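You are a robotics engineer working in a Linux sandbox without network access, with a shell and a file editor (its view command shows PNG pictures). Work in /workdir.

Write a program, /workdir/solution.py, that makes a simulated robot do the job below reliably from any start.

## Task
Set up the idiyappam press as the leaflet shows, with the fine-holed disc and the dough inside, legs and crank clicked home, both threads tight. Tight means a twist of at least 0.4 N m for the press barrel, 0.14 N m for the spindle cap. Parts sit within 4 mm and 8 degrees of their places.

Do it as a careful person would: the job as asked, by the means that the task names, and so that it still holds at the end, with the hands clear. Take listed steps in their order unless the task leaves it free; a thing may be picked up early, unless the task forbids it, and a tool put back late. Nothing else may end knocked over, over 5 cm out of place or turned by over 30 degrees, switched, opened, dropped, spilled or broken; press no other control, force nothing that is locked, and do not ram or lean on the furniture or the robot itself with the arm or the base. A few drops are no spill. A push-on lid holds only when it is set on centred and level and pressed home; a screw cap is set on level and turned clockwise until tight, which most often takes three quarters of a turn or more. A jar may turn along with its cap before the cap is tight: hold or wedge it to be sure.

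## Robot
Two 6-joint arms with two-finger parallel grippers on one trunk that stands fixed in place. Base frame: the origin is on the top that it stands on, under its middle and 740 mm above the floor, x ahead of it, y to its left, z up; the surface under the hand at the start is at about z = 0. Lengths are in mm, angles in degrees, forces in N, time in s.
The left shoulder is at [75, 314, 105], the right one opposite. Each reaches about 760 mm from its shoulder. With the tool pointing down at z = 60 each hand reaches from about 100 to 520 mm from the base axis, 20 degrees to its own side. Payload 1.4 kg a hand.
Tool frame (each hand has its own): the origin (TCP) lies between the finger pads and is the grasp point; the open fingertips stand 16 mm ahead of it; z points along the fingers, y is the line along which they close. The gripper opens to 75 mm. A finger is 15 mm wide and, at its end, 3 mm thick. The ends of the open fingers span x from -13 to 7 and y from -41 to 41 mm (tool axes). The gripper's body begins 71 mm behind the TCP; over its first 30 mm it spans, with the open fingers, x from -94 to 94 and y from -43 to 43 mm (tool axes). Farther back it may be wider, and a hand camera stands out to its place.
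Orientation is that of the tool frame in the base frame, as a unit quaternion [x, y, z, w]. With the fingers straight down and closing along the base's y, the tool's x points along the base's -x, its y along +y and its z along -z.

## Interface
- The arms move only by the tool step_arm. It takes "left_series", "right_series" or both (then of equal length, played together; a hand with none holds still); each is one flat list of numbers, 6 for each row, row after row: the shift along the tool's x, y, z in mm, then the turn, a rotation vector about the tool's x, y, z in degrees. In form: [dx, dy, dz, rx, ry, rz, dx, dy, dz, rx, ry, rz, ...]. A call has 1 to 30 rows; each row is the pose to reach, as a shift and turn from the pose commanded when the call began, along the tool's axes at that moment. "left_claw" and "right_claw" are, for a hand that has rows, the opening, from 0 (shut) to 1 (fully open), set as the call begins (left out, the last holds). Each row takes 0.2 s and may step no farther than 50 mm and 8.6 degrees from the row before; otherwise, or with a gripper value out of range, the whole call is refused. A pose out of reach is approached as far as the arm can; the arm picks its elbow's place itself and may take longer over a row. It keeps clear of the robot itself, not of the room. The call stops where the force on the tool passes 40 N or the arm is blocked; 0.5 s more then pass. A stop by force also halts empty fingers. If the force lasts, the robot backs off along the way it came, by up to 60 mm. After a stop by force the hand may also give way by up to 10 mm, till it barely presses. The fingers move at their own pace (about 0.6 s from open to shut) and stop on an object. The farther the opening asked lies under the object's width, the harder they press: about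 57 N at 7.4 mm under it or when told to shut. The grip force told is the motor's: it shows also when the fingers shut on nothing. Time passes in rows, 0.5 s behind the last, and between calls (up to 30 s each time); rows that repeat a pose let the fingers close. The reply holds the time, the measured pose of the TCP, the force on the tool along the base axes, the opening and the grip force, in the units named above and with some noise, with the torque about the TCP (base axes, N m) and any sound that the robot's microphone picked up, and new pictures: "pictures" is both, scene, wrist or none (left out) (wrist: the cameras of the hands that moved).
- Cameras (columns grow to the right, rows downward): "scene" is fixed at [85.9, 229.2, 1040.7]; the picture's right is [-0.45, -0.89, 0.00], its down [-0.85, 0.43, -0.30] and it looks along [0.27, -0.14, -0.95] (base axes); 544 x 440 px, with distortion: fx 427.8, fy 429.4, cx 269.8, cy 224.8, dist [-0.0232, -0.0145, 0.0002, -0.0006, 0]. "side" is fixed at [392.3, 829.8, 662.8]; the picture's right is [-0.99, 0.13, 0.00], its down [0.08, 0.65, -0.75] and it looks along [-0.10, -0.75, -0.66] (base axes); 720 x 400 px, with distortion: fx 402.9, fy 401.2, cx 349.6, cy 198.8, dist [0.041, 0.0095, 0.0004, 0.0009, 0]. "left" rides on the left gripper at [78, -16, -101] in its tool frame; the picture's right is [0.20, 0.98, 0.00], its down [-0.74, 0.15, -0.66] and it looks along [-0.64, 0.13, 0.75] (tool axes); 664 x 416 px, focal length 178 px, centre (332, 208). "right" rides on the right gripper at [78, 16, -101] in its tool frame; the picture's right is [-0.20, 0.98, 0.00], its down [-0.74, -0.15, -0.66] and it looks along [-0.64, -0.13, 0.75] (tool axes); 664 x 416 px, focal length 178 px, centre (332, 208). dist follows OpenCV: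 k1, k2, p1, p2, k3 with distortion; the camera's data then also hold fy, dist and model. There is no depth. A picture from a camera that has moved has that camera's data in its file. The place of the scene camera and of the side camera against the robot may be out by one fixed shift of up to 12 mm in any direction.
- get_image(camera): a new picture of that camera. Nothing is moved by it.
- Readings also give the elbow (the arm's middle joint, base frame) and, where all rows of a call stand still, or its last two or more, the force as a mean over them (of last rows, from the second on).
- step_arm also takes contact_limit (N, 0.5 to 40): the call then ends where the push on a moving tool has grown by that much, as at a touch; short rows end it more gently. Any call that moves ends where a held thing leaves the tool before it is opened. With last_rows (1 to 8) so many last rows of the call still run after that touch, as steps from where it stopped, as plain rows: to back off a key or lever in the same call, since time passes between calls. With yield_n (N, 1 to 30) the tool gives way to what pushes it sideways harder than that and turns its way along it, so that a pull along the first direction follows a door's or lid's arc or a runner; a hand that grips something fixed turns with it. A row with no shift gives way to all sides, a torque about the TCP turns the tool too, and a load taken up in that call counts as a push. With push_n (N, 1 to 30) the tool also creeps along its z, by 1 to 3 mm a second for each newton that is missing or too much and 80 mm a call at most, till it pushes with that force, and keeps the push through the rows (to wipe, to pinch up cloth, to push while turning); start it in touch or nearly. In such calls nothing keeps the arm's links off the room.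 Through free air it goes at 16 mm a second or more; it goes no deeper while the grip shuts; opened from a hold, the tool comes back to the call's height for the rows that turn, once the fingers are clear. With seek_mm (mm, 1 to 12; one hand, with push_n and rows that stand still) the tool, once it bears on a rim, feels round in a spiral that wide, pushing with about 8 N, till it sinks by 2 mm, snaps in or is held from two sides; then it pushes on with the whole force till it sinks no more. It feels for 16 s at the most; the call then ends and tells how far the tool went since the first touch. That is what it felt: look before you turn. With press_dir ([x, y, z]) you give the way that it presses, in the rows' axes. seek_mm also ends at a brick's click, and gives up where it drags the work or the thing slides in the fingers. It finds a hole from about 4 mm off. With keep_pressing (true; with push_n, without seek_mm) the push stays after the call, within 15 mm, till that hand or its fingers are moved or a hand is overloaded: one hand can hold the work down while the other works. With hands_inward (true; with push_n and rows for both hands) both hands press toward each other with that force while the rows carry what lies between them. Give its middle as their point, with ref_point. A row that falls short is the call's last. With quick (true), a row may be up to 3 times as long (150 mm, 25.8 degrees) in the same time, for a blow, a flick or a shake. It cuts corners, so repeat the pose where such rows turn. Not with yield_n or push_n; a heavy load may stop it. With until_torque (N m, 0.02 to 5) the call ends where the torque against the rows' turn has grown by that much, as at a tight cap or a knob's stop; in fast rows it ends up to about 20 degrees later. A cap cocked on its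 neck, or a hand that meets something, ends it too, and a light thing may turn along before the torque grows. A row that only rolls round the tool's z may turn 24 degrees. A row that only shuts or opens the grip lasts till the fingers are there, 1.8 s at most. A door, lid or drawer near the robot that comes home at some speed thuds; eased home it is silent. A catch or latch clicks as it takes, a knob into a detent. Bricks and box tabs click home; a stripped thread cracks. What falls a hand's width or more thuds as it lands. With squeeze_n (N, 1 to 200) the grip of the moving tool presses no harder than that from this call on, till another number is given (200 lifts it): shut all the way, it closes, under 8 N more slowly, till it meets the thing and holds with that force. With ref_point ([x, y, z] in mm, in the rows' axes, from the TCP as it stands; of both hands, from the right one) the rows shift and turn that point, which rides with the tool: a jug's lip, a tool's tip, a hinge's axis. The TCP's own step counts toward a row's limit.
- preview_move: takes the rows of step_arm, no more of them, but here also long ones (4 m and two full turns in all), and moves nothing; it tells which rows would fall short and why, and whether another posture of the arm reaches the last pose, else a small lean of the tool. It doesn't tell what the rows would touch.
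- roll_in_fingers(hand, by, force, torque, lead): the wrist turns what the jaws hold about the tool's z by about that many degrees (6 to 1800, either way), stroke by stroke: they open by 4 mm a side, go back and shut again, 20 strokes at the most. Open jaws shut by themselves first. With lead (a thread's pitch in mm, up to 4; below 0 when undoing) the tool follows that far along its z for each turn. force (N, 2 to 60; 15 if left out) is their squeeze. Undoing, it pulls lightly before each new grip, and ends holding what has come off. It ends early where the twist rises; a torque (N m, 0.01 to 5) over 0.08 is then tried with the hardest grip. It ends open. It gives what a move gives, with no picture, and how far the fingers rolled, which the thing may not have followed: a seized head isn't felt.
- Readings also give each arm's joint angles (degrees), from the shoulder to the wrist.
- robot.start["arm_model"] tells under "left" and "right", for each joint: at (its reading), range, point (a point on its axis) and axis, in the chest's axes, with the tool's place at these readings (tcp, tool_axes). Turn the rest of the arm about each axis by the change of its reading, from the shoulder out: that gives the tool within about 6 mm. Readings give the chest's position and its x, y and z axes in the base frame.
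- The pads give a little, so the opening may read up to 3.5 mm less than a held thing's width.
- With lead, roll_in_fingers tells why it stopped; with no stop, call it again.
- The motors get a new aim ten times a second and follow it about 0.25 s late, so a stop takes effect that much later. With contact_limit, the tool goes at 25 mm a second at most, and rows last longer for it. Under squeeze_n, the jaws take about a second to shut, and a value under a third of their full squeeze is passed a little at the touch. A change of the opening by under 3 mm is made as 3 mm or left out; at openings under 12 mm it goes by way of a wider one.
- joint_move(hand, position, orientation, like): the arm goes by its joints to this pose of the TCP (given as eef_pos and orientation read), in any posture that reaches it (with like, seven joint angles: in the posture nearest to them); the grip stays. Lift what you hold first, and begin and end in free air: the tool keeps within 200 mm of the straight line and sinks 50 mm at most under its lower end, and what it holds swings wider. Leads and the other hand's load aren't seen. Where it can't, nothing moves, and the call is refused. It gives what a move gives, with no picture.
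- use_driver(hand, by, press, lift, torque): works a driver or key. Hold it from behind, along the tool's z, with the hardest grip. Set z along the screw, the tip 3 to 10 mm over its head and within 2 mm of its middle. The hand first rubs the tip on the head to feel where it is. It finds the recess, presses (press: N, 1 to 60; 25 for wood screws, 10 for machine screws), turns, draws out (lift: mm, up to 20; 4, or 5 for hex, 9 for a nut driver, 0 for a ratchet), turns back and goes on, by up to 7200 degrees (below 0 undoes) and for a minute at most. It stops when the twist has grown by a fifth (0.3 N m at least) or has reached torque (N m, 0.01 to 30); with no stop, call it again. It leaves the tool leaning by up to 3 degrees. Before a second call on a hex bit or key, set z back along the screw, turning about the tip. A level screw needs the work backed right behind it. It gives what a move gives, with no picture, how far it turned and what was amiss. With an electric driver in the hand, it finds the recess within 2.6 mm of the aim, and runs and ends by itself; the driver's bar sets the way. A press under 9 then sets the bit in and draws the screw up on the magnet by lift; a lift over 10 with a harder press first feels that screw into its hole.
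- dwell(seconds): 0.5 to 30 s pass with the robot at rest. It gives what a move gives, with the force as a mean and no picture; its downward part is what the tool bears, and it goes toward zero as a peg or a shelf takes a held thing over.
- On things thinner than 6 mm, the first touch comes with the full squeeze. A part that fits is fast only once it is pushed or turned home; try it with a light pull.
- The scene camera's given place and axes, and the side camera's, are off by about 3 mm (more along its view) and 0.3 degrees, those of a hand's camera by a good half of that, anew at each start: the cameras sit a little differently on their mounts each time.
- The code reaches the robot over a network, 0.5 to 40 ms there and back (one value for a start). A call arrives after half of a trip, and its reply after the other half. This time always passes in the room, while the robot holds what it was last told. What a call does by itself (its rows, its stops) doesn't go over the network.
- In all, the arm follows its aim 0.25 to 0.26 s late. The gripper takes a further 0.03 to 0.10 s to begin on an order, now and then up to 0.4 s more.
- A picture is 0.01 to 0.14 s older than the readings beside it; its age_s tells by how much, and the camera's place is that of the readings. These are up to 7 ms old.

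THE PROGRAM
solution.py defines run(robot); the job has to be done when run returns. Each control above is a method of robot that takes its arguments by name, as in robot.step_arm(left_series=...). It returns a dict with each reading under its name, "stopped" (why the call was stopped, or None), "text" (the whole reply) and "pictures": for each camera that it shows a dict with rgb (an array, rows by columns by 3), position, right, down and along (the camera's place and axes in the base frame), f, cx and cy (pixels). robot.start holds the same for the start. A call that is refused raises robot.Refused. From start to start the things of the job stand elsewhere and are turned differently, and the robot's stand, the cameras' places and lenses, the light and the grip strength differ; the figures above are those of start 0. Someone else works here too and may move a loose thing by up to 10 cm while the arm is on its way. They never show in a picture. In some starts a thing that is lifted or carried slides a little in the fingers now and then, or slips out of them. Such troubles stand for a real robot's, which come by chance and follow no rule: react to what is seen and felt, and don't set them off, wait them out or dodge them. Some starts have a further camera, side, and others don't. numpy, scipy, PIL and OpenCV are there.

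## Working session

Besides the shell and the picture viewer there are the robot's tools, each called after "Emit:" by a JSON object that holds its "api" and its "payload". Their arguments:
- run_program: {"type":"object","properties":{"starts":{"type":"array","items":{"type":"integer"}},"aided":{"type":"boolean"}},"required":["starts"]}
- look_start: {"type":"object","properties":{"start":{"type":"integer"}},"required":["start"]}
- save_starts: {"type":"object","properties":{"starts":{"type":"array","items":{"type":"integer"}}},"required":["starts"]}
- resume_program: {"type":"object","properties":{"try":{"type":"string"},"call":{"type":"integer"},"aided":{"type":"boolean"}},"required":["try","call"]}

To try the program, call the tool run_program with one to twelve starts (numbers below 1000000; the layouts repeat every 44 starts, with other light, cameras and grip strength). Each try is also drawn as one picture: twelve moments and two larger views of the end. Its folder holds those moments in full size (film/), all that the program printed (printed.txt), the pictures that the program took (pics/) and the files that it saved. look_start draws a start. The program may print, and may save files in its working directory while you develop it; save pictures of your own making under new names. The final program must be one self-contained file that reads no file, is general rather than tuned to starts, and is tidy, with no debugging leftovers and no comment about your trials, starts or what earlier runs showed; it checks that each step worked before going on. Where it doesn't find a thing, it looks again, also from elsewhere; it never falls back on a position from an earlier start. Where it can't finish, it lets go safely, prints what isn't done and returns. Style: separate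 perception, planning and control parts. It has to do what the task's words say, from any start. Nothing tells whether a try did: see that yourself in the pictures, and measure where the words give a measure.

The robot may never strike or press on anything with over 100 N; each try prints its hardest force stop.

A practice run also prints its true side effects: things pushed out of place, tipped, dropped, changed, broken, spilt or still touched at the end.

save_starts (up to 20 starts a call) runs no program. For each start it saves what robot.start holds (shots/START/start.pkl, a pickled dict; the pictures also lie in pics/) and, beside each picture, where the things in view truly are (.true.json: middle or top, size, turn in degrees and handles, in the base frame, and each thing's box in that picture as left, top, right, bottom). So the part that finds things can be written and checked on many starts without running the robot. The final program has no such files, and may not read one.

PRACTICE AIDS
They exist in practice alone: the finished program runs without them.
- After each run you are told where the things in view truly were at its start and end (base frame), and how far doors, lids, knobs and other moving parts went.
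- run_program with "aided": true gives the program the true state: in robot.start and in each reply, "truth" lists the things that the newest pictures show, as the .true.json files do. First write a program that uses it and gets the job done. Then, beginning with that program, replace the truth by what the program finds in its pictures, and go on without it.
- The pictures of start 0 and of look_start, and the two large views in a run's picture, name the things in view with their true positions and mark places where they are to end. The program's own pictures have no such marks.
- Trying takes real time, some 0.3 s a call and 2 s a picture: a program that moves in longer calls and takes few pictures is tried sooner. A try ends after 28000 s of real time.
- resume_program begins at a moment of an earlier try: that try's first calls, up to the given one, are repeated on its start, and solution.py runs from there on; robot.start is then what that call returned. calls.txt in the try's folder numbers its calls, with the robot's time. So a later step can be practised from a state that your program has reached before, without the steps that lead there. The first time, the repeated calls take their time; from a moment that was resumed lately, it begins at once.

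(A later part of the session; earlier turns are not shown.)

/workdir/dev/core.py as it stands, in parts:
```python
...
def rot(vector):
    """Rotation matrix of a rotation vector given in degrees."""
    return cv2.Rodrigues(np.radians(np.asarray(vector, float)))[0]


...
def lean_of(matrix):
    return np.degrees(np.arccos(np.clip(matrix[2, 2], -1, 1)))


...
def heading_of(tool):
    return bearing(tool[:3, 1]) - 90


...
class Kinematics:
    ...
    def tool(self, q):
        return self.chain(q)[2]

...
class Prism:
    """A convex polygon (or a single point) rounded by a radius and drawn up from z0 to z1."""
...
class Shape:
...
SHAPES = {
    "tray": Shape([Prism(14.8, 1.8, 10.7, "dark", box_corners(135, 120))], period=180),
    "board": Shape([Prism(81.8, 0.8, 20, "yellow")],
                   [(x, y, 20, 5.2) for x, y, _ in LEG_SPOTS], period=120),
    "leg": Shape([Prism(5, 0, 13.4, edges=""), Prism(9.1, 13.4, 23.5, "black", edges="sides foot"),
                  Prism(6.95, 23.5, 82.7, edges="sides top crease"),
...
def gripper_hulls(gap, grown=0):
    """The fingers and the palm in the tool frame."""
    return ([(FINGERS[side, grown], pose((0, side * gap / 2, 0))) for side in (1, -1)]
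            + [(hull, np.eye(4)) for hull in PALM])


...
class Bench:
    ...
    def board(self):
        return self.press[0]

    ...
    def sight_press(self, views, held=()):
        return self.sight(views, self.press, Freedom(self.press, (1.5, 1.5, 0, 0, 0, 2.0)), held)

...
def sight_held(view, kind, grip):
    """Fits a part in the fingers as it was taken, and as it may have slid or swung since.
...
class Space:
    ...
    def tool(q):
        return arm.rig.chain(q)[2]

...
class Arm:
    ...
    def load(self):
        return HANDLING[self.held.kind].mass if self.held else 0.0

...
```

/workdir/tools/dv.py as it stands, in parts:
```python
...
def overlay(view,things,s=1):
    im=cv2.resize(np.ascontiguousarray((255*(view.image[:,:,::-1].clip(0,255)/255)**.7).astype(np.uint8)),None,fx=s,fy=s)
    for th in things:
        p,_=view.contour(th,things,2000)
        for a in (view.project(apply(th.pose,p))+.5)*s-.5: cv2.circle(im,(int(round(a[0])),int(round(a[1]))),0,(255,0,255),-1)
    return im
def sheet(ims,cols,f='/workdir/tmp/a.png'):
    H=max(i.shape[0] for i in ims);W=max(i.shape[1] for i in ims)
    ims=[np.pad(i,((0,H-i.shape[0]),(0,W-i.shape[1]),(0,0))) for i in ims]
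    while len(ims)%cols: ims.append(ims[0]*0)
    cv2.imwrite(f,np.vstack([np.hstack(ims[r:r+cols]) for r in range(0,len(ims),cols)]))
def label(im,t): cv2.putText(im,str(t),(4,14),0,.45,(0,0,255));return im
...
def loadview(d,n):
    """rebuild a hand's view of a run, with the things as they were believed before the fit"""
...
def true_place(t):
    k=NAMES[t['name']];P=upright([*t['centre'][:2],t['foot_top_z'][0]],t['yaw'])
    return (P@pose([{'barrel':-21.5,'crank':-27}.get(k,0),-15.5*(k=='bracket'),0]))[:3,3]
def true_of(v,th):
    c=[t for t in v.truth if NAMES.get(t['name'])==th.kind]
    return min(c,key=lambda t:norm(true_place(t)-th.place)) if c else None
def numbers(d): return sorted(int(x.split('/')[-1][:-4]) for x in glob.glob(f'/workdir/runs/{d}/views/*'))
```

```bash
cd /workdir && cat src/s80_job.py; cat dev/wrap.py
```

```text
# ======================================================================================
# The job
# ======================================================================================

HOSTS = {"leg": "board", "dish": "board", "bracket": "board", "disc": "bracket", "barrel": "bracket",
         "dough": "barrel", "piston": "barrel", "cap": "barrel", "crank": "cap"}
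THREADS = {"barrel": dict(twist=0.46, push=18.0), "cap": dict(twist=0.25, push=8.0)}
CLICKING = ("leg", "crank")
ATTEMPTS = 5
HOPS = [polar(radius, angle) for radius, angle in ((0, 0), (0, 0), (1.5, 0), (1.5, 180), (1.5, 90), (1.5, 270))]


class Job:
    """Builds the press step by step, and checks each step."""

    def __init__(self, robot):
        self.body = Body(robot)
        self.arms, self.bench, self.out = self.body.arms, None, None

    # ---- getting about ----

    def space(self, arm):
        if self.bench is None:
            return Space([], 480, 125)
        return Space(self.bench.without(arm.held), self.bench.extent(0)[1, 0])

    def travel(self, arm, tool, gap=None):
        """Takes a hand through free air to a pose; the other one makes way first."""
        if self.out not in (None, arm):
            self.park()
        self.out = arm
        arm.trim = np.zeros(6)
        hulls = hand_hulls(max(arm.gap, gap or 0))
        if arm.held:
            hulls += Thing(arm.held.kind, arm.grip).hulls()
        corners = route(arm, self.space(arm), hulls, arm.aim, arm.aim_for(tool))
        arm.follow(corners, 28 if arm.held else 45, rest=2, gap=gap)

    def park(self):
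        if self.out:
            self.travel(self.out, rest_pose(self.out))
            self.out = None

    def rise(self, arm, height, speed=15.0):
        """Lifts a hand straight up, leaning it further where it would not reach otherwise."""
        tools, tool = [], arm.tool
        for lift in np.linspace(0, height, 2 + int(height / 15))[1:]:
            point = apply(tool, TIP) + lift * UP
            tilt = least_tilt(arm, [(point, heading_of(tool))], tilt_of(tool), 1.0)
            if tilt is not None:
                lean = polar(tilt_of(tool) - tilt, heading_of(tool) + 90)
                tools.append(turn_about(point, lean) @ shifted(tool, lift * UP))
        arm.go(tools, speed)

    # ---- looking over the table ----

    def survey(self):
        for arm in self.arms:
            arm.aim = arm.motors(shifted(arm.tool, 15 * UP))
            arm.anchor()
            self.travel(arm, rest_pose(arm))
        self.out = None
        scene = self.body.scene()
        bench, views = Bench(scene), []
        for arm in self.arms:
            taken = []
            for tool in survey_poses(arm, self.space(arm), bench.board.place):
                self.travel(arm, tool)
                taken.append(arm.view())
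            self.park()
            bench.calibrate(arm.rig, taken, scene)
            views += taken
        bench.adjust([scene, *views], (4, 3, 2))
        bench.find_kit(views)
        bench.adjust([scene, *views], (3, 2, 1.5))
        self.bench = bench

    # ---- taking a part ----

    def take(self, grasp, part):
        arm, how = grasp.arm, HANDLING[part.kind]
        lift = lift_of(self.bench, part)
        self.travel(arm, grasp.tool(part.place + lift * UP), how.opening)
        for height in (*np.arange(lift, 30, -15), 22, 10, 5):
            if height != lift:
                arm.approach(grasp.tool(part.place + height * UP))
            if height in (lift, 10) and self.bench.sight_part([arm.view()], part) < SEEN:
                raise Setback(f"the {part.kind} is not where it was")
        arm.settle(grasp.tool(part.place))
        arm.set_fingers(0, how.squeeze)
        self.check_gap(arm, part)
        if not part.shape.period:
            part.pose = upright(part.place, heading_of(arm.tool))
        grip = inverse(arm.tool) @ part.pose
        if not how.offset:
            grip[1, 3] -= apply(grip, how.height * UP)[1]
        arm.held, arm.grip, arm.taken = part, grip, grip
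        self.rise(arm, lift)
        self.check_gap(arm, part)

    @staticmethod
    def check_gap(arm, part):
        width = HANDLING[part.kind].width
        if abs(arm.gap - width) > min(5.0, 0.8 * width):
            raise Setback(f"the fingers do not hold the {part.kind}")

    def let_go(self, arm, gap):
        arm.press([arm.tool], 0.0)
        if arm.held:
            arm.held.pose = arm.tool @ arm.grip
        arm.held = None
        arm.set_fingers(gap, arm.squeeze)

    # ---- setting it in ----

    def goal(self, kind, spot):
        """The pose that a part is to have in the press."""
        board = self.bench.board
        place = self.bench.fitted(HOSTS[kind]).place + board.pose[:3, :3] @ spot
        return upright((*place[:2], HANDLING[kind].home), yaw_of(board.pose) + 13 * (kind == "barrel"))

    def aim_in(self, arm, spot, heading, height):
        """The tool's pose that has the held part upright over its goal, its foot at a height."""
        goal = self.goal(arm.held.kind, spot)
        yaw = yaw_of(tool_turn(heading, tilt_of(arm.tool)) @ arm.grip[:3, :3])
        if arm.held.kind == "bracket":
            yaw += wrap(yaw_of(goal) - yaw, 120)
        return upright((*goal[:2, 3], height), yaw) @ inverse(arm.grip)

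    def sight_both(self, arm, doubt):
        """Refits the held part and the press in one picture; a slide is believed if it shows clearly."""
        self.check_gap(arm, arm.held)
        view = arm.view()
        masks, view.own_hulls = view.own_hulls, gripper_hulls(arm.gap + 2)
        steady, slid = sight_held(view, arm.held.kind, arm.taken)
        view.own_hulls = masks
        quality, arm.grip = slid if slid[0] > steady[0] + (0.02 if doubt else 0.07) else steady
        arm.held.pose = view.tool @ arm.grip
        if quality < 0.25:
            raise Setback(f"the {arm.held.kind} does not show in the fingers")
        if self.bench.sight_press([view], [arm.held]) < SEEN:
            raise Setback("the press is not where it was")

    def set_in(self, arm, spot, heading):
        kind = arm.held.kind
        how = HANDLING[kind]
        top = how.entry + ABOVE_ENTRY
        self.body.heard = ""

        def tool(height):
            return self.aim_in(arm, spot, heading, height)

        self.travel(arm, tool(top))
        for attempt, hop in enumerate(HOPS):
            self.sight_both(arm, attempt % 2)
            for height in (10, 5):
                arm.approach(shifted(tool(how.entry + height), hop), arm.grip[:3, 3])
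            self.sight_both(arm, attempt % 2)
            if self.lower(arm, lambda height: shifted(tool(height), hop)):
                break
            self.rise(arm, top - arm.foot_height())
        else:
            raise Setback(f"the {kind} does not go in")
        if kind in CLICKING:
            self.click(arm, tool(how.home), how.push)
        part = arm.held
        self.let_go(arm, how.parting)
        self.rise(arm, max(how.entry + ABOVE_ENTRY - how.let_go, 25))
        self.confirm(arm, part, spot)

    @staticmethod
    def lower(arm, tool):
        """Lowers the held part into the press, pushing where it catches; tells whether it went in."""
        how = HANDLING[arm.held.kind]
        start = how.entry + 5
        for height in np.linspace(start, how.let_go, 1 + int(np.ceil((start - how.let_go) / 6)))[1:]:
            if arm.foot_height() > height + 1.5 or height == how.let_go:
                arm.approach(tool(height), arm.grip[:3, 3])
            level = arm.foot_height()
            if level > height + 3 and how.push:
                for force in np.arange(3, min(how.push, 12) + 1, 3):
                    arm.press([tool(level - 2)], force, rest=2)
                    if arm.foot_height() < level - 2.5:
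                        break
                else:
                    return level < how.entry - 5
            elif level > height + 6:
                return False
        if how.let_go == how.home or arm.held.kind in THREADS:
            arm.press([tool(how.let_go)], min(how.push, 6), rest=2)
        return arm.foot_height() < how.let_go + (6 if arm.held.kind in CLICKING else 3)

    def click(self, arm, tool, most):
        for force in np.arange(10, most + 7, 3):
            if "snap" in self.body.heard:
                return
            arm.press([tool], force, rest=2)
        if "snap" not in self.body.heard:
            raise Setback(f"the {arm.held.kind} does not click home")

    def confirm(self, arm, part, spot):
        how, view = HANDLING[part.kind], arm.view()
        self.bench.sight_press([view], [part])
        goal = self.goal(part.kind, spot)
        part.pose = upright((*goal[:2, 3], how.let_go if part.kind in THREADS else how.home), yaw_of(part.pose))
        quality, seen = self.bench.sight_fitted([view], part)
        off = norm((seen.place - part.place)[:2]) > 3
        if quality > SEEN and not (off and part.kind in CLICKING):
            part.pose = upright((*seen.place[:2], part.place[2]), yaw_of(seen.pose))
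            if off:
                raise Setback(f"the {part.kind} sits off its place")
        self.bench.loose.remove(part)
        self.bench.press.append(part)

    def fit_part(self, kind, spot):
        part = min((thing for thing in self.bench.loose if thing.kind == kind), key=lambda thing: thing.place[0])
        grasp, turn = plan_transfer(self.arms, self.bench, part, self.goal(kind, spot))
        self.take(grasp, part)
        self.set_in(grasp.arm, spot, grasp.heading + turn)

    # ---- screwing ----

    def screw(self, kind):
        part, how, thread = self.bench.fitted(kind), HANDLING[kind], THREADS[kind]
        grasp = plan_regrip(self.arms, self.bench, part, thread["push"], STROKE)
        arm = grasp.arm
        self.travel(arm, grasp.tool(part.place + 25 * UP), how.opening)
        if self.bench.sight_press([arm.view()]) < SEEN:
            raise Setback("the press is not where it was")
        arm.approach(grasp.tool(part.place + 12 * UP))
        turned, free, twist, firm = 0.0, [0.12], 0.0, 0
        while turned < 1700:
            for height in (4, 1, 0):
                arm.approach(grasp.tool(part.place + height * UP))
            arm.set_fingers(0)
            self.check_gap(arm, part)
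            angle, start = 0.0, heading_of(arm.tool)
            while angle < STROKE + 10 * (twist > 0.13) and firm < 3:
                step = 2.0 if twist > 0.13 else 8.0 if turned + angle > 850 else 24.0
                push = thread["push"] if twist > 0.13 else 4.5
                foot = np.r_[part.place[:2], apply(arm.tool, TIP)[2] - how.height]
                arm.press([grasp.tool(foot, -a) for a in np.arange(angle + step, angle, -8)[::-1]], push, 24.0, rest=2)
                angle += step
                twist = arm.torque[2] - np.median(free)
                firm += 3 if twist > 1.2 * thread["twist"] else twist > thread["twist"]
                if twist < 0.13:
                    free.append(arm.torque[2])
            centre = apply(arm.tool, TIP)
            self.let_go(arm, how.opening)
            made = wrap(start - heading_of(arm.tool))
            turned += made
            part.pose = upright((*part.place[:2], max(how.let_go - turned / 180, how.home)), yaw_of(part.pose) - made)
            if firm >= 3:
                break
            arm.go([grasp.tool(part.place + 6 * UP, -a) for a in np.linspace(angle, 0, 7)])
        else:
            raise Setback(f"the {kind} does not get tight")
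        self.rise(arm, 25)
        view, yaw = arm.view(), yaw_of(part.pose)
        if self.bench.find_press([view], centre, range(0, -30, -4)) < SEEN:
            raise Setback("the press is not where it was")
        part.pose = upright(part.place, yaw)
        self.bench.sight_part([view], part)

    def steps(self):
        spots = sorted(LEG_SPOTS, key=lambda spot: -apply(self.bench.board.pose, spot)[0])
        for kind, spot in [("leg", spot) for spot in spots] + [(kind, np.zeros(3)) for kind in list(HOSTS)[1:]]:
            yield f"set in the {kind}", functools.partial(self.fit_part, kind, spot)
            if kind in THREADS:
                yield f"screw the {kind} tight", functools.partial(self.screw, kind)

    def work(self, first=0):
        if self.bench is None:
            self.survey()
        for number, (name, step) in list(enumerate(self.steps()))[first:]:
            self.begin(number, name)
            for attempt in range(ATTEMPTS):
                try:
                    step()
                    break
                except Setback:
                    if attempt == ATTEMPTS - 1:
                        raise
                    self.recover()
        self.park()

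    def recover(self):
        arm = self.out
        if arm.held and abs(arm.gap - HANDLING[arm.held.kind].width) > (1.6 if arm.held.kind == "dish" else 5):
            arm.held = None
        if arm.held:
            raise Setback("still holding")
        arm.set_fingers(max(arm.gap, 30), 200.0)
        self.rise(arm, 40)
        if arm.adrift:
            arm.anchor()
        self.park()
        self.look_again()

    def look_again(self):
        pass

    def begin(self, number, name):
        pass


def run(robot):
    Job(robot).work()
# ---------------- development wrapper (never part of the final file) ----------------
import os, pickle, time, traceback, sys, json
np.set_printoptions(precision=1, suppress=True, linewidth=220)
NAMES={'round press board':'board','noodle dish':'dish','three-cornered bracket':'bracket','rice dough roll':'dough','brass piston':'piston','press leg':'leg','press barrel':'barrel','spindle cap':'cap','press crank':'crank','dark tray':'tray','fine-holed disc':'disc','slotted disc':'disc','star-holed disc':'disc'}
class D: n=0;truth=[];job=None;depth=0;clock=0;views=0;rec=None
def say(*a):
    with open('out.txt','a') as f: print(f'{D.n:4d}','  '*D.depth,*[round(float(x),2) if isinstance(x,(float,np.floating)) else x for x in a],file=f)
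def true_place(t):
    k=NAMES[t['name']];P=upright([*t['centre'][:2],t['foot_top_z'][0]],t['yaw'])
    return (P@pose([{'barrel':-21.5,'crank':-27}.get(k,0),-15.5*(k=='bracket'),0]))[:3,3]
def vs(th):
    c=[t for t in D.truth if NAMES.get(t['name'])==th.kind]
    if not c: return f'{th.kind}@{th.place}'
    t=min(c,key=lambda t:norm(true_place(t)-th.place))
    return f"{th.kind}@{th.place} err{th.place-true_place(t)} yaw{wrap(yaw_of(th.pose)-t['yaw'],th.shape.period or 1e-3):.1f} tilt {lean_of(th.pose):.1f}/{t.get('tilt')}"
class Proxy:
    def __init__(s,robot): s._r=robot;s.start=robot.start;s.Refused=robot.Refused
    def __getattr__(s,name):
        def f(**kw):
            D.n+=1
            try: r=getattr(s._r,name)(**kw)
            except s.Refused as e: say('REFUSED',name,e);raise
            if r.get('truth') and name=='get_image': D.truth=r['truth']
            D.clock=r.get('clock',D.clock)
            ex=[l for l in r['text'].split('\n') if not l.startswith(('left_','right_','chest','clock')) and 'joints allow' not in l]
            if name!='get_image' and ex: say('>',ex)
            pickle.dump((D.n,name,kw,{k:v for k,v in r.items() if k not in('pictures','text')}),D.rec);D.rec.flush()
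            return r
        return f
def hook(cls,name,before=None,after=None,nest=False):
    g=getattr(cls,name) if cls else globals()[name]
    def f(*a,**k):
        if before: before(*a,**k)
        D.depth+=nest
        try: r=g(*a,**k)
        finally: D.depth-=nest
        if after: after(r,*a,**k)
        return r
    setattr(cls,name,f) if cls else globals().__setitem__(name,f)
def snap(f,extra=None):
    j=D.job;r=j.body.robot;j.body.robot=None
    pickle.dump((D.n,j,extra),open(f,'wb'));j.body.robot=r
def saved_view(v,arm):
    j=D.job;os.makedirs('views',exist_ok=True)
    things=[(t.kind,t.pose) for t in j.bench.things] if j.bench else []
    pickle.dump(dict(n=D.n,arm=arm.name,links=arm.links(),trim=arm.trim,gap=arm.gap,mount=arm.rig.mount,errors=arm.rig.errors,tints=arm.rig.table_tints,things=things,press=[t in j.bench.press for t in j.bench.things] if j.bench else [],held=(j.bench.things.index(arm.held),arm.taken) if arm.held else None,truth=D.truth,f=v.focal,c=v.centre,dist=v.dist),open(f'views/{D.n}.pkl','wb'))
hook(Arm,'view',after=saved_view)
hook(Arm,'approach',after=lambda r,a,T,p=TIP,*x,**k:say('approach z',apply(T,p)[2],'miss',apply(a.tool,p)-apply(T,p),rotvec(a.tool[:3,:3]@T[:3,:3].T),'F',a.force,'gap',a.gap))
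hook(Arm,'press',after=lambda r,a,T,F,*x,**k:say('press',F,'hd',heading_of(T[-1]),'lag',wrap(heading_of(a.tool)-heading_of(T[-1])),'miss',apply(a.tool,TIP)-apply(T[-1],TIP),'z',(a.tool@a.grip)[2,3] if a.held else apply(a.tool,TIP)[2],'F',a.force,'M',a.torque[2],'gap',a.gap))
hook(Arm,'set_fingers',after=lambda r,a,g,*x,**k:say('fingers',g,'->',a.gap))
hook(Job,'travel',after=lambda r,j,a,T,*x,**k:say('travel',a.name,apply(T,TIP),round(heading_of(T)),round(tilt_of(T)),'gap',a.gap))
hook(Bench,'sight_part',after=lambda r,b,v,p:say('sight_part',r,vs(p),'trim',v[-1].jitter*10))
hook(Bench,'sight_press',after=lambda r,b,v,*x:say('sight_press',r,vs(b.board),'|',vs(b.press[-1]),'trim',v[-1].jitter*10))
hook(Bench,'sight_fitted',after=lambda r,b,v,p:say('sight_fitted',r[0],vs(r[1]),'off',r[1].place-p.place))
hook(None,'sight_held',after=lambda r,v,k,g:say('sight_held',*[x for q,h in r for x in (q,(v.tool@h-v.tool@g)[:3,3],rotvec(v.tool@h@inverse(v.tool@g)))]))
def slide(r,j,a,*x):
    t=[t for t in D.truth if NAMES.get(t['name'])==a.held.kind];b=[t for t in D.truth if t['name']=='round press board']
    if not t or not b: return
    t=min(t,key=lambda t:norm(true_place(t)-a.held.place));off=j.bench.board.place-true_place(b[0]);P=a.tool@a.taken
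    mid=np.array((0,0,47*(a.held.kind=='leg')));e=rot([0,0,heading_of(a.tool)]).T@(true_place(t)+off+mid-apply(P,mid))
    G=a.tool@a.grip;say('TRUE-taken',e,'tilt',t['tilt'],lean_of(P),'TRUE-grip',rot([0,0,heading_of(a.tool)]).T@(true_place(t)+off+mid-apply(G,mid)),lean_of(G))
    if norm(e)>(4.5 if a.held.kind=='dish' else 3.3): print('SLID?',D.n,a.held.kind,e,t['tilt'])
hook(Job,'sight_both',after=slide)
hook(Job,'survey',after=lambda r,j:[say('found',vs(t)) for t in j.bench.things]+[say(a.name,a.rig.errors) for a in j.arms]+[say('cpu',time.process_time())])
hook(Job,'begin',before=lambda j,n,name:(say('=== STEP',n,name,'clock',D.clock,'cpu',time.process_time()),snap(f'step{n}.pkl')))
def look_again(j):
    j.body.scene();T=D.truth;b=j.bench
    tr=[t for t in T if t['name']=='dark tray']
    off=np.mean([min((x.place-true_place(t) for x in b.trays),key=norm) for t in tr],0)*[1,1,0]
    for th in b.press+b.loose+b.spares:
        c=[t for t in T if NAMES.get(t['name'])==th.kind and not any(o is not th and o.kind==th.kind and norm(o.place-off-true_place(t))<6 for o in b.things)]
        if not c: say('UNSEEN',th.kind);continue
        t=min(c,key=lambda t:norm(true_place(t)+off-th.place))
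        if norm(true_place(t)+off-th.place)>4 or t['tilt']>3 or th in b.loose and th.place[2]>15:
            say('CHANGED',th.kind,th.place,'->',t['centre'],t['yaw'],t['tilt'],t['foot_top_z']);print('CHANGED',D.n,th.kind,th.place-off,'->',t['centre'],t['tilt'],t['foot_top_z'])
            if t['tilt']>10: raise RuntimeError('tipped')
            th.pose=upright(true_place(t)+off,t['yaw'])
Job.look_again=look_again
_init=Setback.__init__
def _setback(s,*a): Exception.__init__(s,*a);say('!!! SETBACK',*a);print(D.n,str(a[0])[:70])
Setback.__init__=_setback
def run(robot):
    D.rec=open('rec.pkl','wb');p=Proxy(robot);first=0
    sys.modules['__main__'].__dict__.update({k:v for k,v in globals().items() if isinstance(v,type)})
    import types;m=types.ModuleType(Job.__module__);m.__dict__.update(globals());sys.modules[Job.__module__]=m
    if os.path.exists('/workdir/dev/resume.json') and 'scene' not in robot.start.get('pictures',{}):
        d,first=json.load(open('/workdir/dev/resume.json'))
        D.n,D.job,_=pickle.load(open(f'/workdir/runs/{d}/step{first}.pkl','rb'));D.job.body.robot=p
    else: D.job=Job(p)
    try: D.job.work(first);say('END clock',D.clock,'cpu',time.process_time())
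    except Exception as e:
        say(traceback.format_exc());print('FAILED',D.n,repr(e));snap('fail.pkl')
```

View /workdir/start0/pics/000_scene.png

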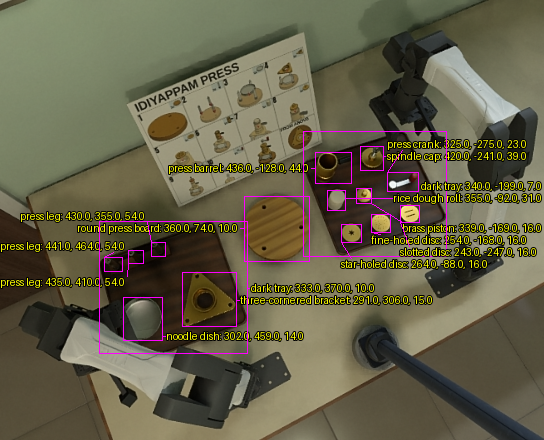

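```bash
cd /workdir && cat tools/dv.py tools/build.py tools/ed.py; cat tmp/pl.py tmp/dish.py; ls runs | tail -12; ls runs/024_start10 runs/024_start10/pics | head -50; nproc
```

```text
"""dev helpers on top of core"""
import sys,pickle,json,glob,time
sys.path.insert(0,'/workdir/dev');sys.path.insert(0,'/workdir/tools')
from core import *
np.set_printoptions(precision=2,suppress=True,linewidth=200)
NAMES={'round press board':'board','noodle dish':'dish','three-cornered bracket':'bracket','rice dough roll':'dough','brass piston':'piston','press leg':'leg','press barrel':'barrel','spindle cap':'cap','press crank':'crank','dark tray':'tray','fine-holed disc':'disc','slotted disc':'disc','star-holed disc':'disc'}
def from_truth(T):
    out=[]
    for t in T:
        if t['name'] not in NAMES: continue
        k=NAMES[t['name']];P=upright([*t['centre'][:2],t['foot_top_z'][0]],t['yaw'])
        P=P@pose([{'barrel':-21.5,'crank':-27}.get(k,0),-15.5*(k=='bracket'),0])
        th=Thing(k,P);th.name=t['name'];out.append(th)
    return out
def virtual(view,X,half=60,s=6,things=(),others=(),gamma=.7,up=UP):
    c=view.eye;X=np.array(X,float);z=X-c;D=norm(z);z=z/D
    x=np.cross(z,up);x/=norm(x);y=np.cross(z,x)
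    n=int(half*s);g=(np.arange(2*n)-n)/s;u,v=np.meshgrid(g,g)
    im=sample(view.image,view.project(X+u[...,None]*x+v[...,None]*y),cv2.INTER_CUBIC)[:,:,::-1]
    im=np.ascontiguousarray((255*(im.clip(0,255)/255)**gamma).astype(np.uint8))
    for th in things:
        p,_=view.contour(th,[*things,*others],2000);w=apply(th.pose,p)-c
        for a in np.c_[w@x,w@y]/(w@z)[:,None]*D*s+n: cv2.circle(im,(int(round(a[0])),int(round(a[1]))),1 if s>3 else 0,(255,0,255),-1)
    return im
def overlay(view,things,s=1):
    im=cv2.resize(np.ascontiguousarray((255*(view.image[:,:,::-1].clip(0,255)/255)**.7).astype(np.uint8)),None,fx=s,fy=s)
    for th in things:
        p,_=view.contour(th,things,2000)
        for a in (view.project(apply(th.pose,p))+.5)*s-.5: cv2.circle(im,(int(round(a[0])),int(round(a[1]))),0,(255,0,255),-1)
    return im
def sheet(ims,cols,f='/workdir/tmp/a.png'):
    H=max(i.shape[0] for i in ims);W=max(i.shape[1] for i in ims)
    ims=[np.pad(i,((0,H-i.shape[0]),(0,W-i.shape[1]),(0,0))) for i in ims]
    while len(ims)%cols: ims.append(ims[0]*0)
    cv2.imwrite(f,np.vstack([np.hstack(ims[r:r+cols]) for r in range(0,len(ims),cols)]))
def label(im,t): cv2.putText(im,str(t),(4,14),0,.45,(0,0,255));return im
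KIN={'left':Kinematics([60,300,105]),'right':Kinematics([60,-300,105])}
def oldviews(run,lenses,tags=None):
    import kin
    log,pics=pickle.load(open(run+'/log.pkl','rb'));V=[]
    for p in pics:
        h=p['cam']
        if h not in KIN or (tags and p['tag'] not in tags): continue
        st=p['state'];K=KIN[h];T=pose(st[h+'_eef_pos'],Rotation.from_quat(st[h+'_orientation']).as_matrix())
        if h not in lenses: lenses[h]=Rig(inverse(T)@camera_pose(p),K)
        L=lenses[h];q=(K.joints(T)+kin.canon(h,st[h+'_joint angles']))/2
        drag=np.tanh((kin.ik(h,*p['cmd'][h])-q)/.15)
        v=View(p,L,q+L.bend(q,drag));v.own_hulls=gripper_hulls(np.eye(4),st[h+'_finger_gap']);v.h=h;v.tag=p['tag'];V.append(v)
    return V
def survey(s,run='020'):
    D=pickle.load(open(f'/workdir/runs/{run}_start{s}/survey.pkl','rb'));V=[];T=[];rigs={}
    for d in D:
        if d['h']=='scene': v=View(d['pic'],Rig(camera_pose(d['pic'])))
        else:
            if d['h'] not in rigs: rigs[d['h']]=Rig(d['rig'].mount,KIN[d['h']])
            v=View(d['pic'],rigs[d['h']],d['links'],gripper_hulls(d['gap'],2))
        v.h=d['h'];v.gap=d.get('gap');V.append(v)
        for t in d['truth']:
            if not any(o['name']==t['name'] and o['centre']==t['centre'] for o in T): T.append(t)
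    return V,rigs,from_truth(T)
def loadview(d,n):
    """rebuild a hand's view of a run, with the things as they were believed before the fit"""
    s=pickle.load(open(f'/workdir/runs/{d}/views/{n}.pkl','rb'))
    num=lambda x:int(x.split('/')[-1].split('_')[0].split('.')[0])
    P=sorted([x for h in('left','right') for x in glob.glob(f"/workdir/runs/{d}/pics/*_{h}.png")],key=num);N=sorted(map(num,glob.glob(f'/workdir/runs/{d}/views/*')))
    f=P[N.index(n)-len(N)]
    pic=dict(rgb=cv2.imread(f)[:,:,::-1],f=s['f'][0],fy=s['f'][1],cx=s['c'][0]+.5,cy=s['c'][1]+.5,dist=s['dist'])
    rig=Rig(s['mount'],KIN[s['arm']]);rig.errors[:]=s['errors'];rig.table_tints=s['tints']
    v=View(pic,rig,s['links'],gripper_hulls(s['gap'],2));v.jitter=s['trim'].copy();v.update()
    T=[Thing(k,p.copy()) for k,p in s['things']];B=Bench.__new__(Bench)
    B.trays=[t for t in T if t.kind=='tray'];B.press=[t for t,p in zip(T,s['press']) if p];B.loose=[t for t in T if t not in B.trays+B.press];B.spares=[]
    v.bench=B;v.held=None;v.truth=s['truth'];v.gap=s['gap'];v.n=n
    if s['held']: v.held=T[s['held'][0]];v.grip=s['held'][1].copy();v.held.pose=v.tool@v.grip
    return v
def crop(v,X,half=70,s=4,things=(),others=(),gamma=.7):
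    c=v.project(np.array(X,float)).round().astype(int);g=(np.arange(2*half*s)+.5)/s-half-.5
    px=np.stack(np.meshgrid(g+c[0],g+c[1]),-1)
    im=np.ascontiguousarray((255*(sample(v.image,px,cv2.INTER_CUBIC)[:,:,::-1].clip(0,255)/255)**gamma).astype(np.uint8))
    for th in things:
        p,_=v.contour(th,[*things,*others],2000)
        for a in (v.project(apply(th.pose,p))-c+half+.5)*s-.5: cv2.circle(im,(int(round(a[0])),int(round(a[1]))),1,(255,0,255),-1)
    return im
def true_place(t):
    k=NAMES[t['name']];P=upright([*t['centre'][:2],t['foot_top_z'][0]],t['yaw'])
    return (P@pose([{'barrel':-21.5,'crank':-27}.get(k,0),-15.5*(k=='bracket'),0]))[:3,3]
def true_of(v,th):
    c=[t for t in v.truth if NAMES.get(t['name'])==th.kind]
    return min(c,key=lambda t:norm(true_place(t)-th.place)) if c else None
def numbers(d): return sorted(int(x.split('/')[-1][:-4]) for x in glob.glob(f'/workdir/runs/{d}/views/*'))
import glob,sys
src='\n\n'.join(open(f).read() for f in sorted(glob.glob('/workdir/src/s*.py')))
open('/workdir/dev/core.py','w').write(src)
if len(sys.argv)>1:
    extra='' if sys.argv[1]=='final' else ''.join('\n\n'+open(f).read() for f in sys.argv[1:])
    open('/workdir/solution.py','w').write(src+extra)
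def sub(f,a,b,n=1):
    f='/workdir/'+f
    s=open(f).read();assert s.count(a)>=1,(f,a);open(f,'w').write(s.replace(a,b) if n==0 else s.replace(a,b,n))
def cut(f,a,b,new):
    """replace from the start of a to the start of b (b None: to the end)"""
    f='/workdir/'+f
    s=open(f).read();i=s.index(a);j=len(s) if b is None else s.index(b,i+1);open(f,'w').write(s[:i]+new+s[j:])
import sys; sys.path.insert(0,'/workdir/tools')
from dv import *
import truth
class F: pass
for s in map(int,sys.argv[1:]):
    f=F();f.start=pickle.load(open(f'shots/{s}/start.pkl','rb'));b=Body(f);arms=list(b.arms);T=from_truth(truth.things(s))
    B=Bench.__new__(Bench);B.trays=[t for t in T if t.kind=='tray'];B.press=[t for t in T if t.kind=='board'];B.spares=[t for t in T if t.name[:4] in('star','slot')];B.loose=[t for t in T if t not in B.trays+B.press+B.spares]
    out=[];t0=time.time()
    for i,k in enumerate(['leg']*3+['dish','bracket','disc','barrel','dough','piston','cap','crank']):
        c=[t for t in B.loose if t.kind==k]
        if not c: continue
        p=c[0];goal=B.board.pose@pose((LEG_SPOTS[i] if i<3 else 0)+HANDLING[k].home*UP)
        try:
            g,turn=plan_transfer(arms,B,p,goal);out.append(f'{k[:3]} {g.arm.name[0]}{g.tilt}/{g.heading-radial(g.arm,p.place):.0f}/{g.heading+turn-radial(g.arm,goal[:3,3]):.0f}'+('*' if p.shape.period and abs(wrap(yaw_of(p.pose)+turn-yaw_of(goal),p.shape.period))>1 else ''))
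        except Setback as e: out.append(k+' NONE')
        p.pose=goal;B.loose.remove(p);B.press.append(p)
        if k in('barrel','cap','crank'):
            g=plan_regrip(arms,B,p,{'barrel':17,'cap':8,'crank':24}[k],96*(k!='crank'));out.append(f'({g.arm.name[0]}{g.tilt})')
    print(s,B.board.place[:2],*out,round(time.time()-t0))
import sys,re;sys.path.insert(0,'tools')
from dv import *
import core
V=[]
for d in [f'024_start{s}' for s in range(10,18)]:
    for l in open(f'runs/{d}/out.txt'):
        m=re.match(r'\s*(\d+)\s+sight_part [\d.]+ dish',l)
        if m:
            v=loadview(d,int(m[1]));p=[t for t in v.bench.loose if t.kind=='dish'][0];v.bench.sight_part([v],p);v.p=p;V.append(v)
def prof(r,z,near):
    out=[]
    for v in V:
        a=np.arange(0,360,4);n=np.array([polar(1,x) for x in a]);P=v.p.place+n*r+z*UP;e=v.eye-v.p.place;e[2]=0;e/=norm(e)
        k=(n@e*near>.5)&v.visible(P)
        px,nn=v.normals(P[k],np.cross(UP,n[k]));o,c=v.nearest_edges(px,nn,1.5);out+=list(c*np.exp(-.5*(o/.7)**2))
    return np.mean(out)
for name,near,zs in (('foot',1,(0,1.5,3)),('floor',-1,(1,2,3,5)),('rim near',1,(18,19,20)),('rim far',-1,(18,19,20))):
    rs=np.arange(39,48,.75) if zs[0]<9 else np.arange(45,51,.5)
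    print(name,rs)
    for z in zs: print(z,np.array([prof(r,z,near) for r in rs]))
sheet([crop(v,apply(v.p.pose,10*UP),100,3,[v.p]) for v in V[1:4:2]],2)
023_start6
023_start7
023_start8
023_start9
024_start10
024_start11
024_start12
024_start13
024_start14
024_start15
024_start16
024_start17
runs/024_start10:
calls.txt
film
film.png
out.txt
pics
printed.txt
rec.pkl
solution.py
step0.pkl
step1.pkl
step10.pkl
step11.pkl
step12.pkl
step2.pkl
step3.pkl
step4.pkl
step5.pkl
step6.pkl
step7.pkl
step8.pkl
step9.pkl
views

runs/024_start10/pics:
000_left.json
000_left.png
000_right.json
000_right.png
000_scene.json
000_scene.png
000_side.json
000_side.png
007_scene.json
007_scene.png
010_left.json
010_left.png
012_left.json
012_left.png
014_left.json
014_left.png
017_left.json
017_left.png
019_left.json
019_left.png
022_left.json
022_left.png
024_left.json
024_left.png
026_left.json
2
```

```bash
cd /workdir && for s in 10 11 12 13 14 15 16 17; do echo "-- $s"; awk '/=== STEP 3/,/=== STEP 4/' runs/024_start$s/out.txt | grep -E "TRUE|sight_fitted|SETBACK|press " | grep -v sight_press | cut -c1-170; done; awk '/=== STEP 12/,0' runs/024_start15/out.txt | grep " press " | head -9 | cut -c1-150
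```

```text
-- 10
 140  TRUE-taken [ 3.9  1.7 -5.2] tilt 2 0.4 TRUE-grip [ 3.3  1.  -4.4] 2.74
 143  TRUE-taken [ 4.8  1.9 -4.8] tilt 2 3.07 TRUE-grip [ 3.7  1.2 -3. ] 1.17
 159  press 3 hd -13.88 lag -0.18 miss [-1.5 -3.6  2.1] z 22.66 F [ 2.9 -3.6  4.8] M 0.01 gap 0.7
 160  press 0.0 hd -14.06 lag 0.29 miss [1.3 0.6 0.6] z 23.37 F [ 3.7 -2.3 -0.4] M -0.04 gap 0.7
 163  sight_fitted 0.61 dish@[ 333.9 -149.6   19.7] err[ 7.9 -3.6 -0.3] yaw-0.0 tilt 3.1/0 off [ 2.7 -0.2 -0.3]
-- 11
 139  TRUE-taken [ 0.  -0.5 -5.5] tilt 5 0.92 TRUE-grip [-0.2 -0.8 -4.6] 5.56
 142  TRUE-taken [-1.4 -0.8 -1.9] tilt 1 5.77 TRUE-grip [-0.8 -0.3 -1.1] 0.72
 158  press 3 hd -1.75 lag -0.6 miss [-0.4  0.1  0. ] z 20.34 F [ 1.9 -0.7  2.9] M -0.03 gap 2.2
 159  press 0.0 hd -2.34 lag 0.2 miss [0.3 0.8 0.1] z 20.46 F [-0.2 -0.1 -0.6] M -0.01 gap 2.2
 162  sight_fitted 0.8 dish@[299.7 151.4  21. ] err[-8.3  0.4  1. ] yaw0.0 tilt 0.6/0 off [ 0.1 -0.6  1. ]
-- 12
 142  TRUE-taken [ 0.5 -1.1 -3.4] tilt 2 1.22 TRUE-grip [-1.4 -0.5 -1.7] 1.68
 145  TRUE-taken [ 0.3 -0.9 -1.7] tilt 0 0.7 TRUE-grip [-1.5 -0.  -0.5] 0.13
 161  press 3 hd 0.7 lag 0.42 miss [ 0.5  0.1 -0.3] z 19.8 F [1.1 1.  2.2] M 0.01 gap 1.4
 162  press 0.0 hd 1.12 lag 0.34 miss [-0.3  1.  -0.1] z 19.59 F [-0.5 -0.1  0.5] M 0.06 gap 1.4
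 165  sight_fitted 0.85 dish@[ 322.5 -144.4   20.2] err[4.5 0.6 0.2] yaw0.0 tilt 0.5/0 off [-0.4  0.4  0.2]
-- 13
 137  TRUE-taken [ 1.6 -0.2 -2.8] tilt 2 1.26 TRUE-grip [-0.6 -0.2 -1.8] 1.29
 140  TRUE-taken [ 1.6 -0.1 -0.9] tilt 1 0.49 TRUE-grip [-0.6 -0.2  0.2] 0.14
 156  press 3 hd 4.55 lag 0.23 miss [ 0.4 -0.4 -0.7] z 19.51 F [ 0.3 -0.3  0.9] M 0.03 gap 1.7
 157  press 0.0 hd 4.78 lag 0.0 miss [-0.3  0.4 -0.1] z 19.47 F [-1.4  0.1 -0.3] M 0.01 gap 1.7
 160  sight_fitted 0.78 dish@[ 311.6 -126.8   20.5] err[ 4.6 -0.8  0.5] yaw0.0 tilt 0.6/0 off [-0.5 -0.5  0.5]
-- 14
 139  TRUE-taken [ 0.8  1.1 -1.8] tilt 1 0.9 TRUE-grip [-0.7  1.1 -1.2] 0.56
 142  TRUE-taken [ 1.2  0.7 -1.3] tilt 1 0.65 TRUE-grip [-0.3  0.5 -1.1] 0.42
 158  press 3 hd -20.93 lag 0.1 miss [0.9 0.6 1. ] z 20.76 F [-0.9 -0.8  1.8] M 0.05 gap 1.9
 159  press 0.0 hd -20.84 lag -0.15 miss [-0.  -0.3 -0.2] z 20.44 F [-3.2  0.2 -1.5] M 0.0 gap 1.9
 162  sight_fitted 0.84 dish@[338.8 100.   22. ] err[6.8 5.  2. ] yaw0.0 tilt 0.7/0 off [0.6 1.3 2. ]
-- 15
 142  TRUE-taken [ 2.   1.8 -0.8] tilt 1 0.81 TRUE-grip [-0.1  1.6  2.6] 5.63
 145  TRUE-taken [ 3.6  1.8 -6.7] tilt 6 5.53 TRUE-grip [4.2 2.3 1.2] 14.83
 161  press 3 hd 0.83 lag 0.24 miss [-2.5  1.1 -1.8] z 17.97 F [ 0.  -0.2  0.2] M -0.01 gap 1.8
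 162  press 0.0 hd 1.07 lag -0.24 miss [-0.2 -0.3 -0.4] z 17.47 F [-1.4  0.7 -0.9] M -0.02 gap 1.8
 165  sight_fitted 0.84 dish@[298.2 169.8  20.2] err[-5.8  2.8  0.2] yaw-0.0 tilt 0.3/0 off [0.1 2.8 0.2]
-- 16
 138  TRUE-taken [ 0.1 -2.  -3.3] tilt 2 0.93 TRUE-grip [-0.2 -1.6 -2. ] 2.06
 141  TRUE-taken [-0.8 -2.2 -1.7] tilt 0 2.95 TRUE-grip [-1.2 -1.6 -0.7] 0.6
 157  press 3 hd -118.27 lag 0.24 miss [ 0.9  0.5 -0.5] z 19.64 F [-1.7  3.3  0.3] M 0.03 gap 2.7
 158  press 0.0 hd -118.03 lag -0.18 miss [-0.6 -1.   1. ] z 20.92 F [ 2.8 -7.9  0.8] M -0.01 gap 2.7
 161  sight_fitted 0.84 dish@[ 312.3 -106.9   20.5] err[0.3 7.1 0.5] yaw0.0 tilt 0.5/0 off [0.8 0.6 0.5]
-- 17
 154  TRUE-taken [ 2.5  2.9 -0.2] tilt 1 1.01 TRUE-grip [ 2.6  3.7 12.2] 10.82
 157  TRUE-taken [  0.7   2.9 -11.4] tilt 10 10.42 TRUE-grip [-2.6  2.7 -8.8] 9.0
 173  press 3 hd 3.16 lag 0.12 miss [-1.   1.5 -1.4] z 18.18 F [ 0.  -0.3  1.2] M 0.0 gap 2.5
 174  press 0.0 hd 3.28 lag -0.26 miss [-0.1 -0.5 -0.2] z 17.92 F [-1.2  0.2 -0.2] M 0.01 gap 2.5
 177  sight_fitted 0.69 dish@[328.3 166.4  19.6] err[-6.7  0.4 -0.4] yaw0.0 tilt 2.4/0 off [-0.7  2.7 -0.4]
 647  press 6 hd -48.61 lag -0.07 miss [ 0.3  1.1 -0.1] z 226.89 F [-0.2 -1.2  3.9] M 0.06 gap 20.6
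 648  press 10 hd -48.61 lag -0.07 miss [ 0.1  1.1 -0.9] z 226.12 F [-1.2 -0.2  6.8] M 0.01 gap 20.6
 649  press 13 hd -48.61 lag -0.07 miss [-0.8  1.4 -1.5] z 225.5 F [-1.2 -0.3 11. ] M 0.0 gap 20.6
 650  press 16 hd -48.61 lag -0.01 miss [-1.7  1.8 -2.3] z 224.71 F [-2.  -0.5 12.4] M -0.01 gap 20.6
 651  press 19 hd -48.61 lag -0.11 miss [-2.3  1.3 -3.4] z 223.55 F [ 0.5  0.3 15.5] M 0.01 gap 20.6
 652  press 22 hd -48.61 lag -0.18 miss [-1.8  1.2 -5.7] z 221.3 F [ 0.4 -0.7 16.9] M -0.01 gap 20.6
 653  press 25 hd -48.61 lag -0.16 miss [-2.6  1.7 -7.8] z 219.18 F [ 0.  -0.7 18.4] M 0.03 gap 20.6
 654  press 28 hd -48.61 lag -0.2 miss [-3.1  1.5 -8.4] z 218.61 F [ 0.5 -1.7 20.9] M -0.01 gap 20.6
```

```bash
cd /workdir && export OMP_NUM_THREADS=1 && cat > tmp/d2.py <<'E'
import sys;sys.path.insert(0,'tools')
from dv import *
ims=[]
for d,n in (('024_start15',142),('024_start17',154),('024_start10',140),('024_start13',137)):
    v=loadview(d,n)
    ims.append(label(overlay(v,[v.held]),f'{d} {n}'))
sheet(ims,2)
E
python tmp/d2.py
```

```text
(no output)
```

View /workdir/tmp/a.png

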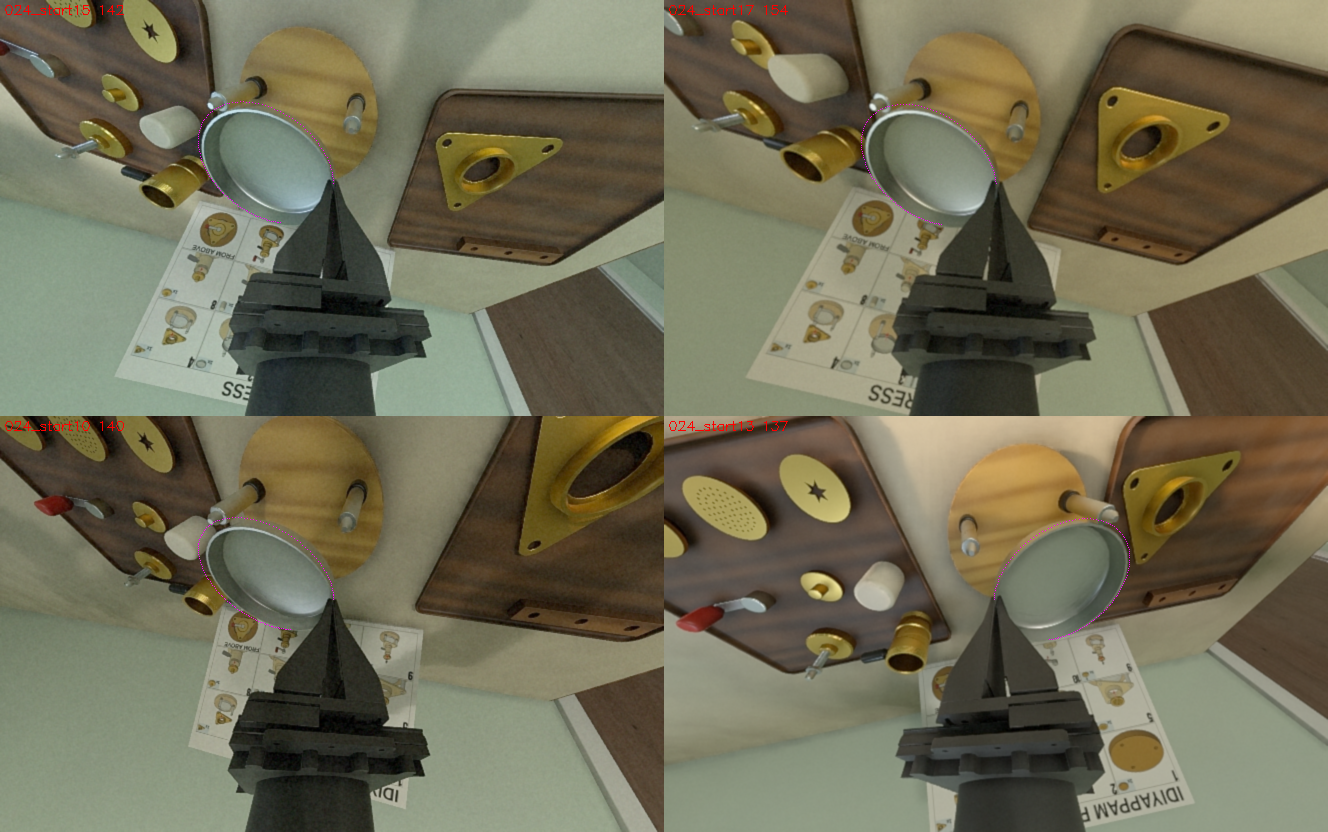

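```bash
cd /workdir && export OMP_NUM_THREADS=1 && cat > tmp/d3.py <<'E'
import sys;sys.path.insert(0,'tools')
from dv import *
import core,os,copy
if not os.path.exists('tmp/dishv.pkl'):
    V=[]
    for d in sorted(glob.glob('runs/02[34]_start*')):
        d=d[5:]
        for n in numbers(d):
            s=pickle.load(open(f'runs/{d}/views/{n}.pkl','rb'))
            if s['held'] and s['things'][s['held'][0]][0]=='dish':
                v=loadview(d,n);v.d=d;v.bench.sight_press([v],[v.held]);v.maps={};V.append(v)
    pickle.dump(V,open('tmp/dishv.pkl','wb'))
V=pickle.load(open('tmp/dishv.pkl','rb'))
models={'old':SHAPES['dish'],
 'foot':Shape([Prism(49.3,0,18.8,'pale',foot_radius=44.5,edges='top crease foot')]),
 'foot+floor':Shape([Prism(49.3,0,18.8,'pale',foot_radius=44.5,edges='top crease foot',bore=47.7)],[(0,0,3,43.5)]),
 'inner':Shape([Prism(49.3,0,18.8,'pale',foot_radius=44.5,edges='top crease',bore=48.5)],[(0,0,18.9,47.5)]),
 'floor':Shape([Prism(49.3,0,18.8,'pale',foot_radius=44.5,edges='top crease',bore=47.7)],[(0,0,3,43.5)])}
def err(v,g):
    t=true_of(v,v.held);b=true_of(v,v.bench.board);off=v.bench.board.place-true_place(b)
    P=v.tool@g;return np.r_[rot([0,0,heading_of(v.tool)]).T@(true_place(t)+off-P[:3,3]),lean_of(P)-t['tilt']]
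if __name__=='__main__':
  for name,m in models.items():
    SHAPES['dish']=m;E=[];Q=[]
    for v in V:
        v.own_hulls=gripper_hulls(v.gap+2)
        st,sl=sight_held(v,'dish',v.grip);q,g=sl if sl[0]>st[0]+.07 else st
        E.append(err(v,g));Q.append(q)
    E=np.array(E);print(name,len(V),'q',np.mean(Q).round(2),np.min(Q).round(2),'mean',E.mean(0),'sd',E.std(0),'max',abs(E).max(0))
E
python tmp/d3.py
```

```text
old 34 q 0.65 0.43 mean [-0.19  0.55 -0.86  0.6 ] sd [1.45 1.3  3.03 2.42] max [ 4.18  3.94 12.29  9.76]
foot 34 q 0.55 0.39 mean [ 0.26  0.32 -1.71  0.55] sd [1.07 0.97 2.06 1.26] max [3.78 2.56 8.96 4.24]
foot+floor 34 q 0.44 0.33 mean [ 0.75  0.73 -2.7   0.6 ] sd [1.36 1.45 2.57 1.72] max [ 4.55  3.05 11.99  4.04]
inner 34 q 0.62 0.44 mean [ 0.08  0.38 -1.78 -0.1 ] sd [1.08 1.18 2.45 0.72] max [ 3.08  2.5  11.61  2.08]
floor 34 q 0.47 0.36 mean [ 0.36  0.78 -2.29  0.36] sd [1.34 1.58 2.51 1.64] max [ 3.71  3.17 11.7   4.22]
```

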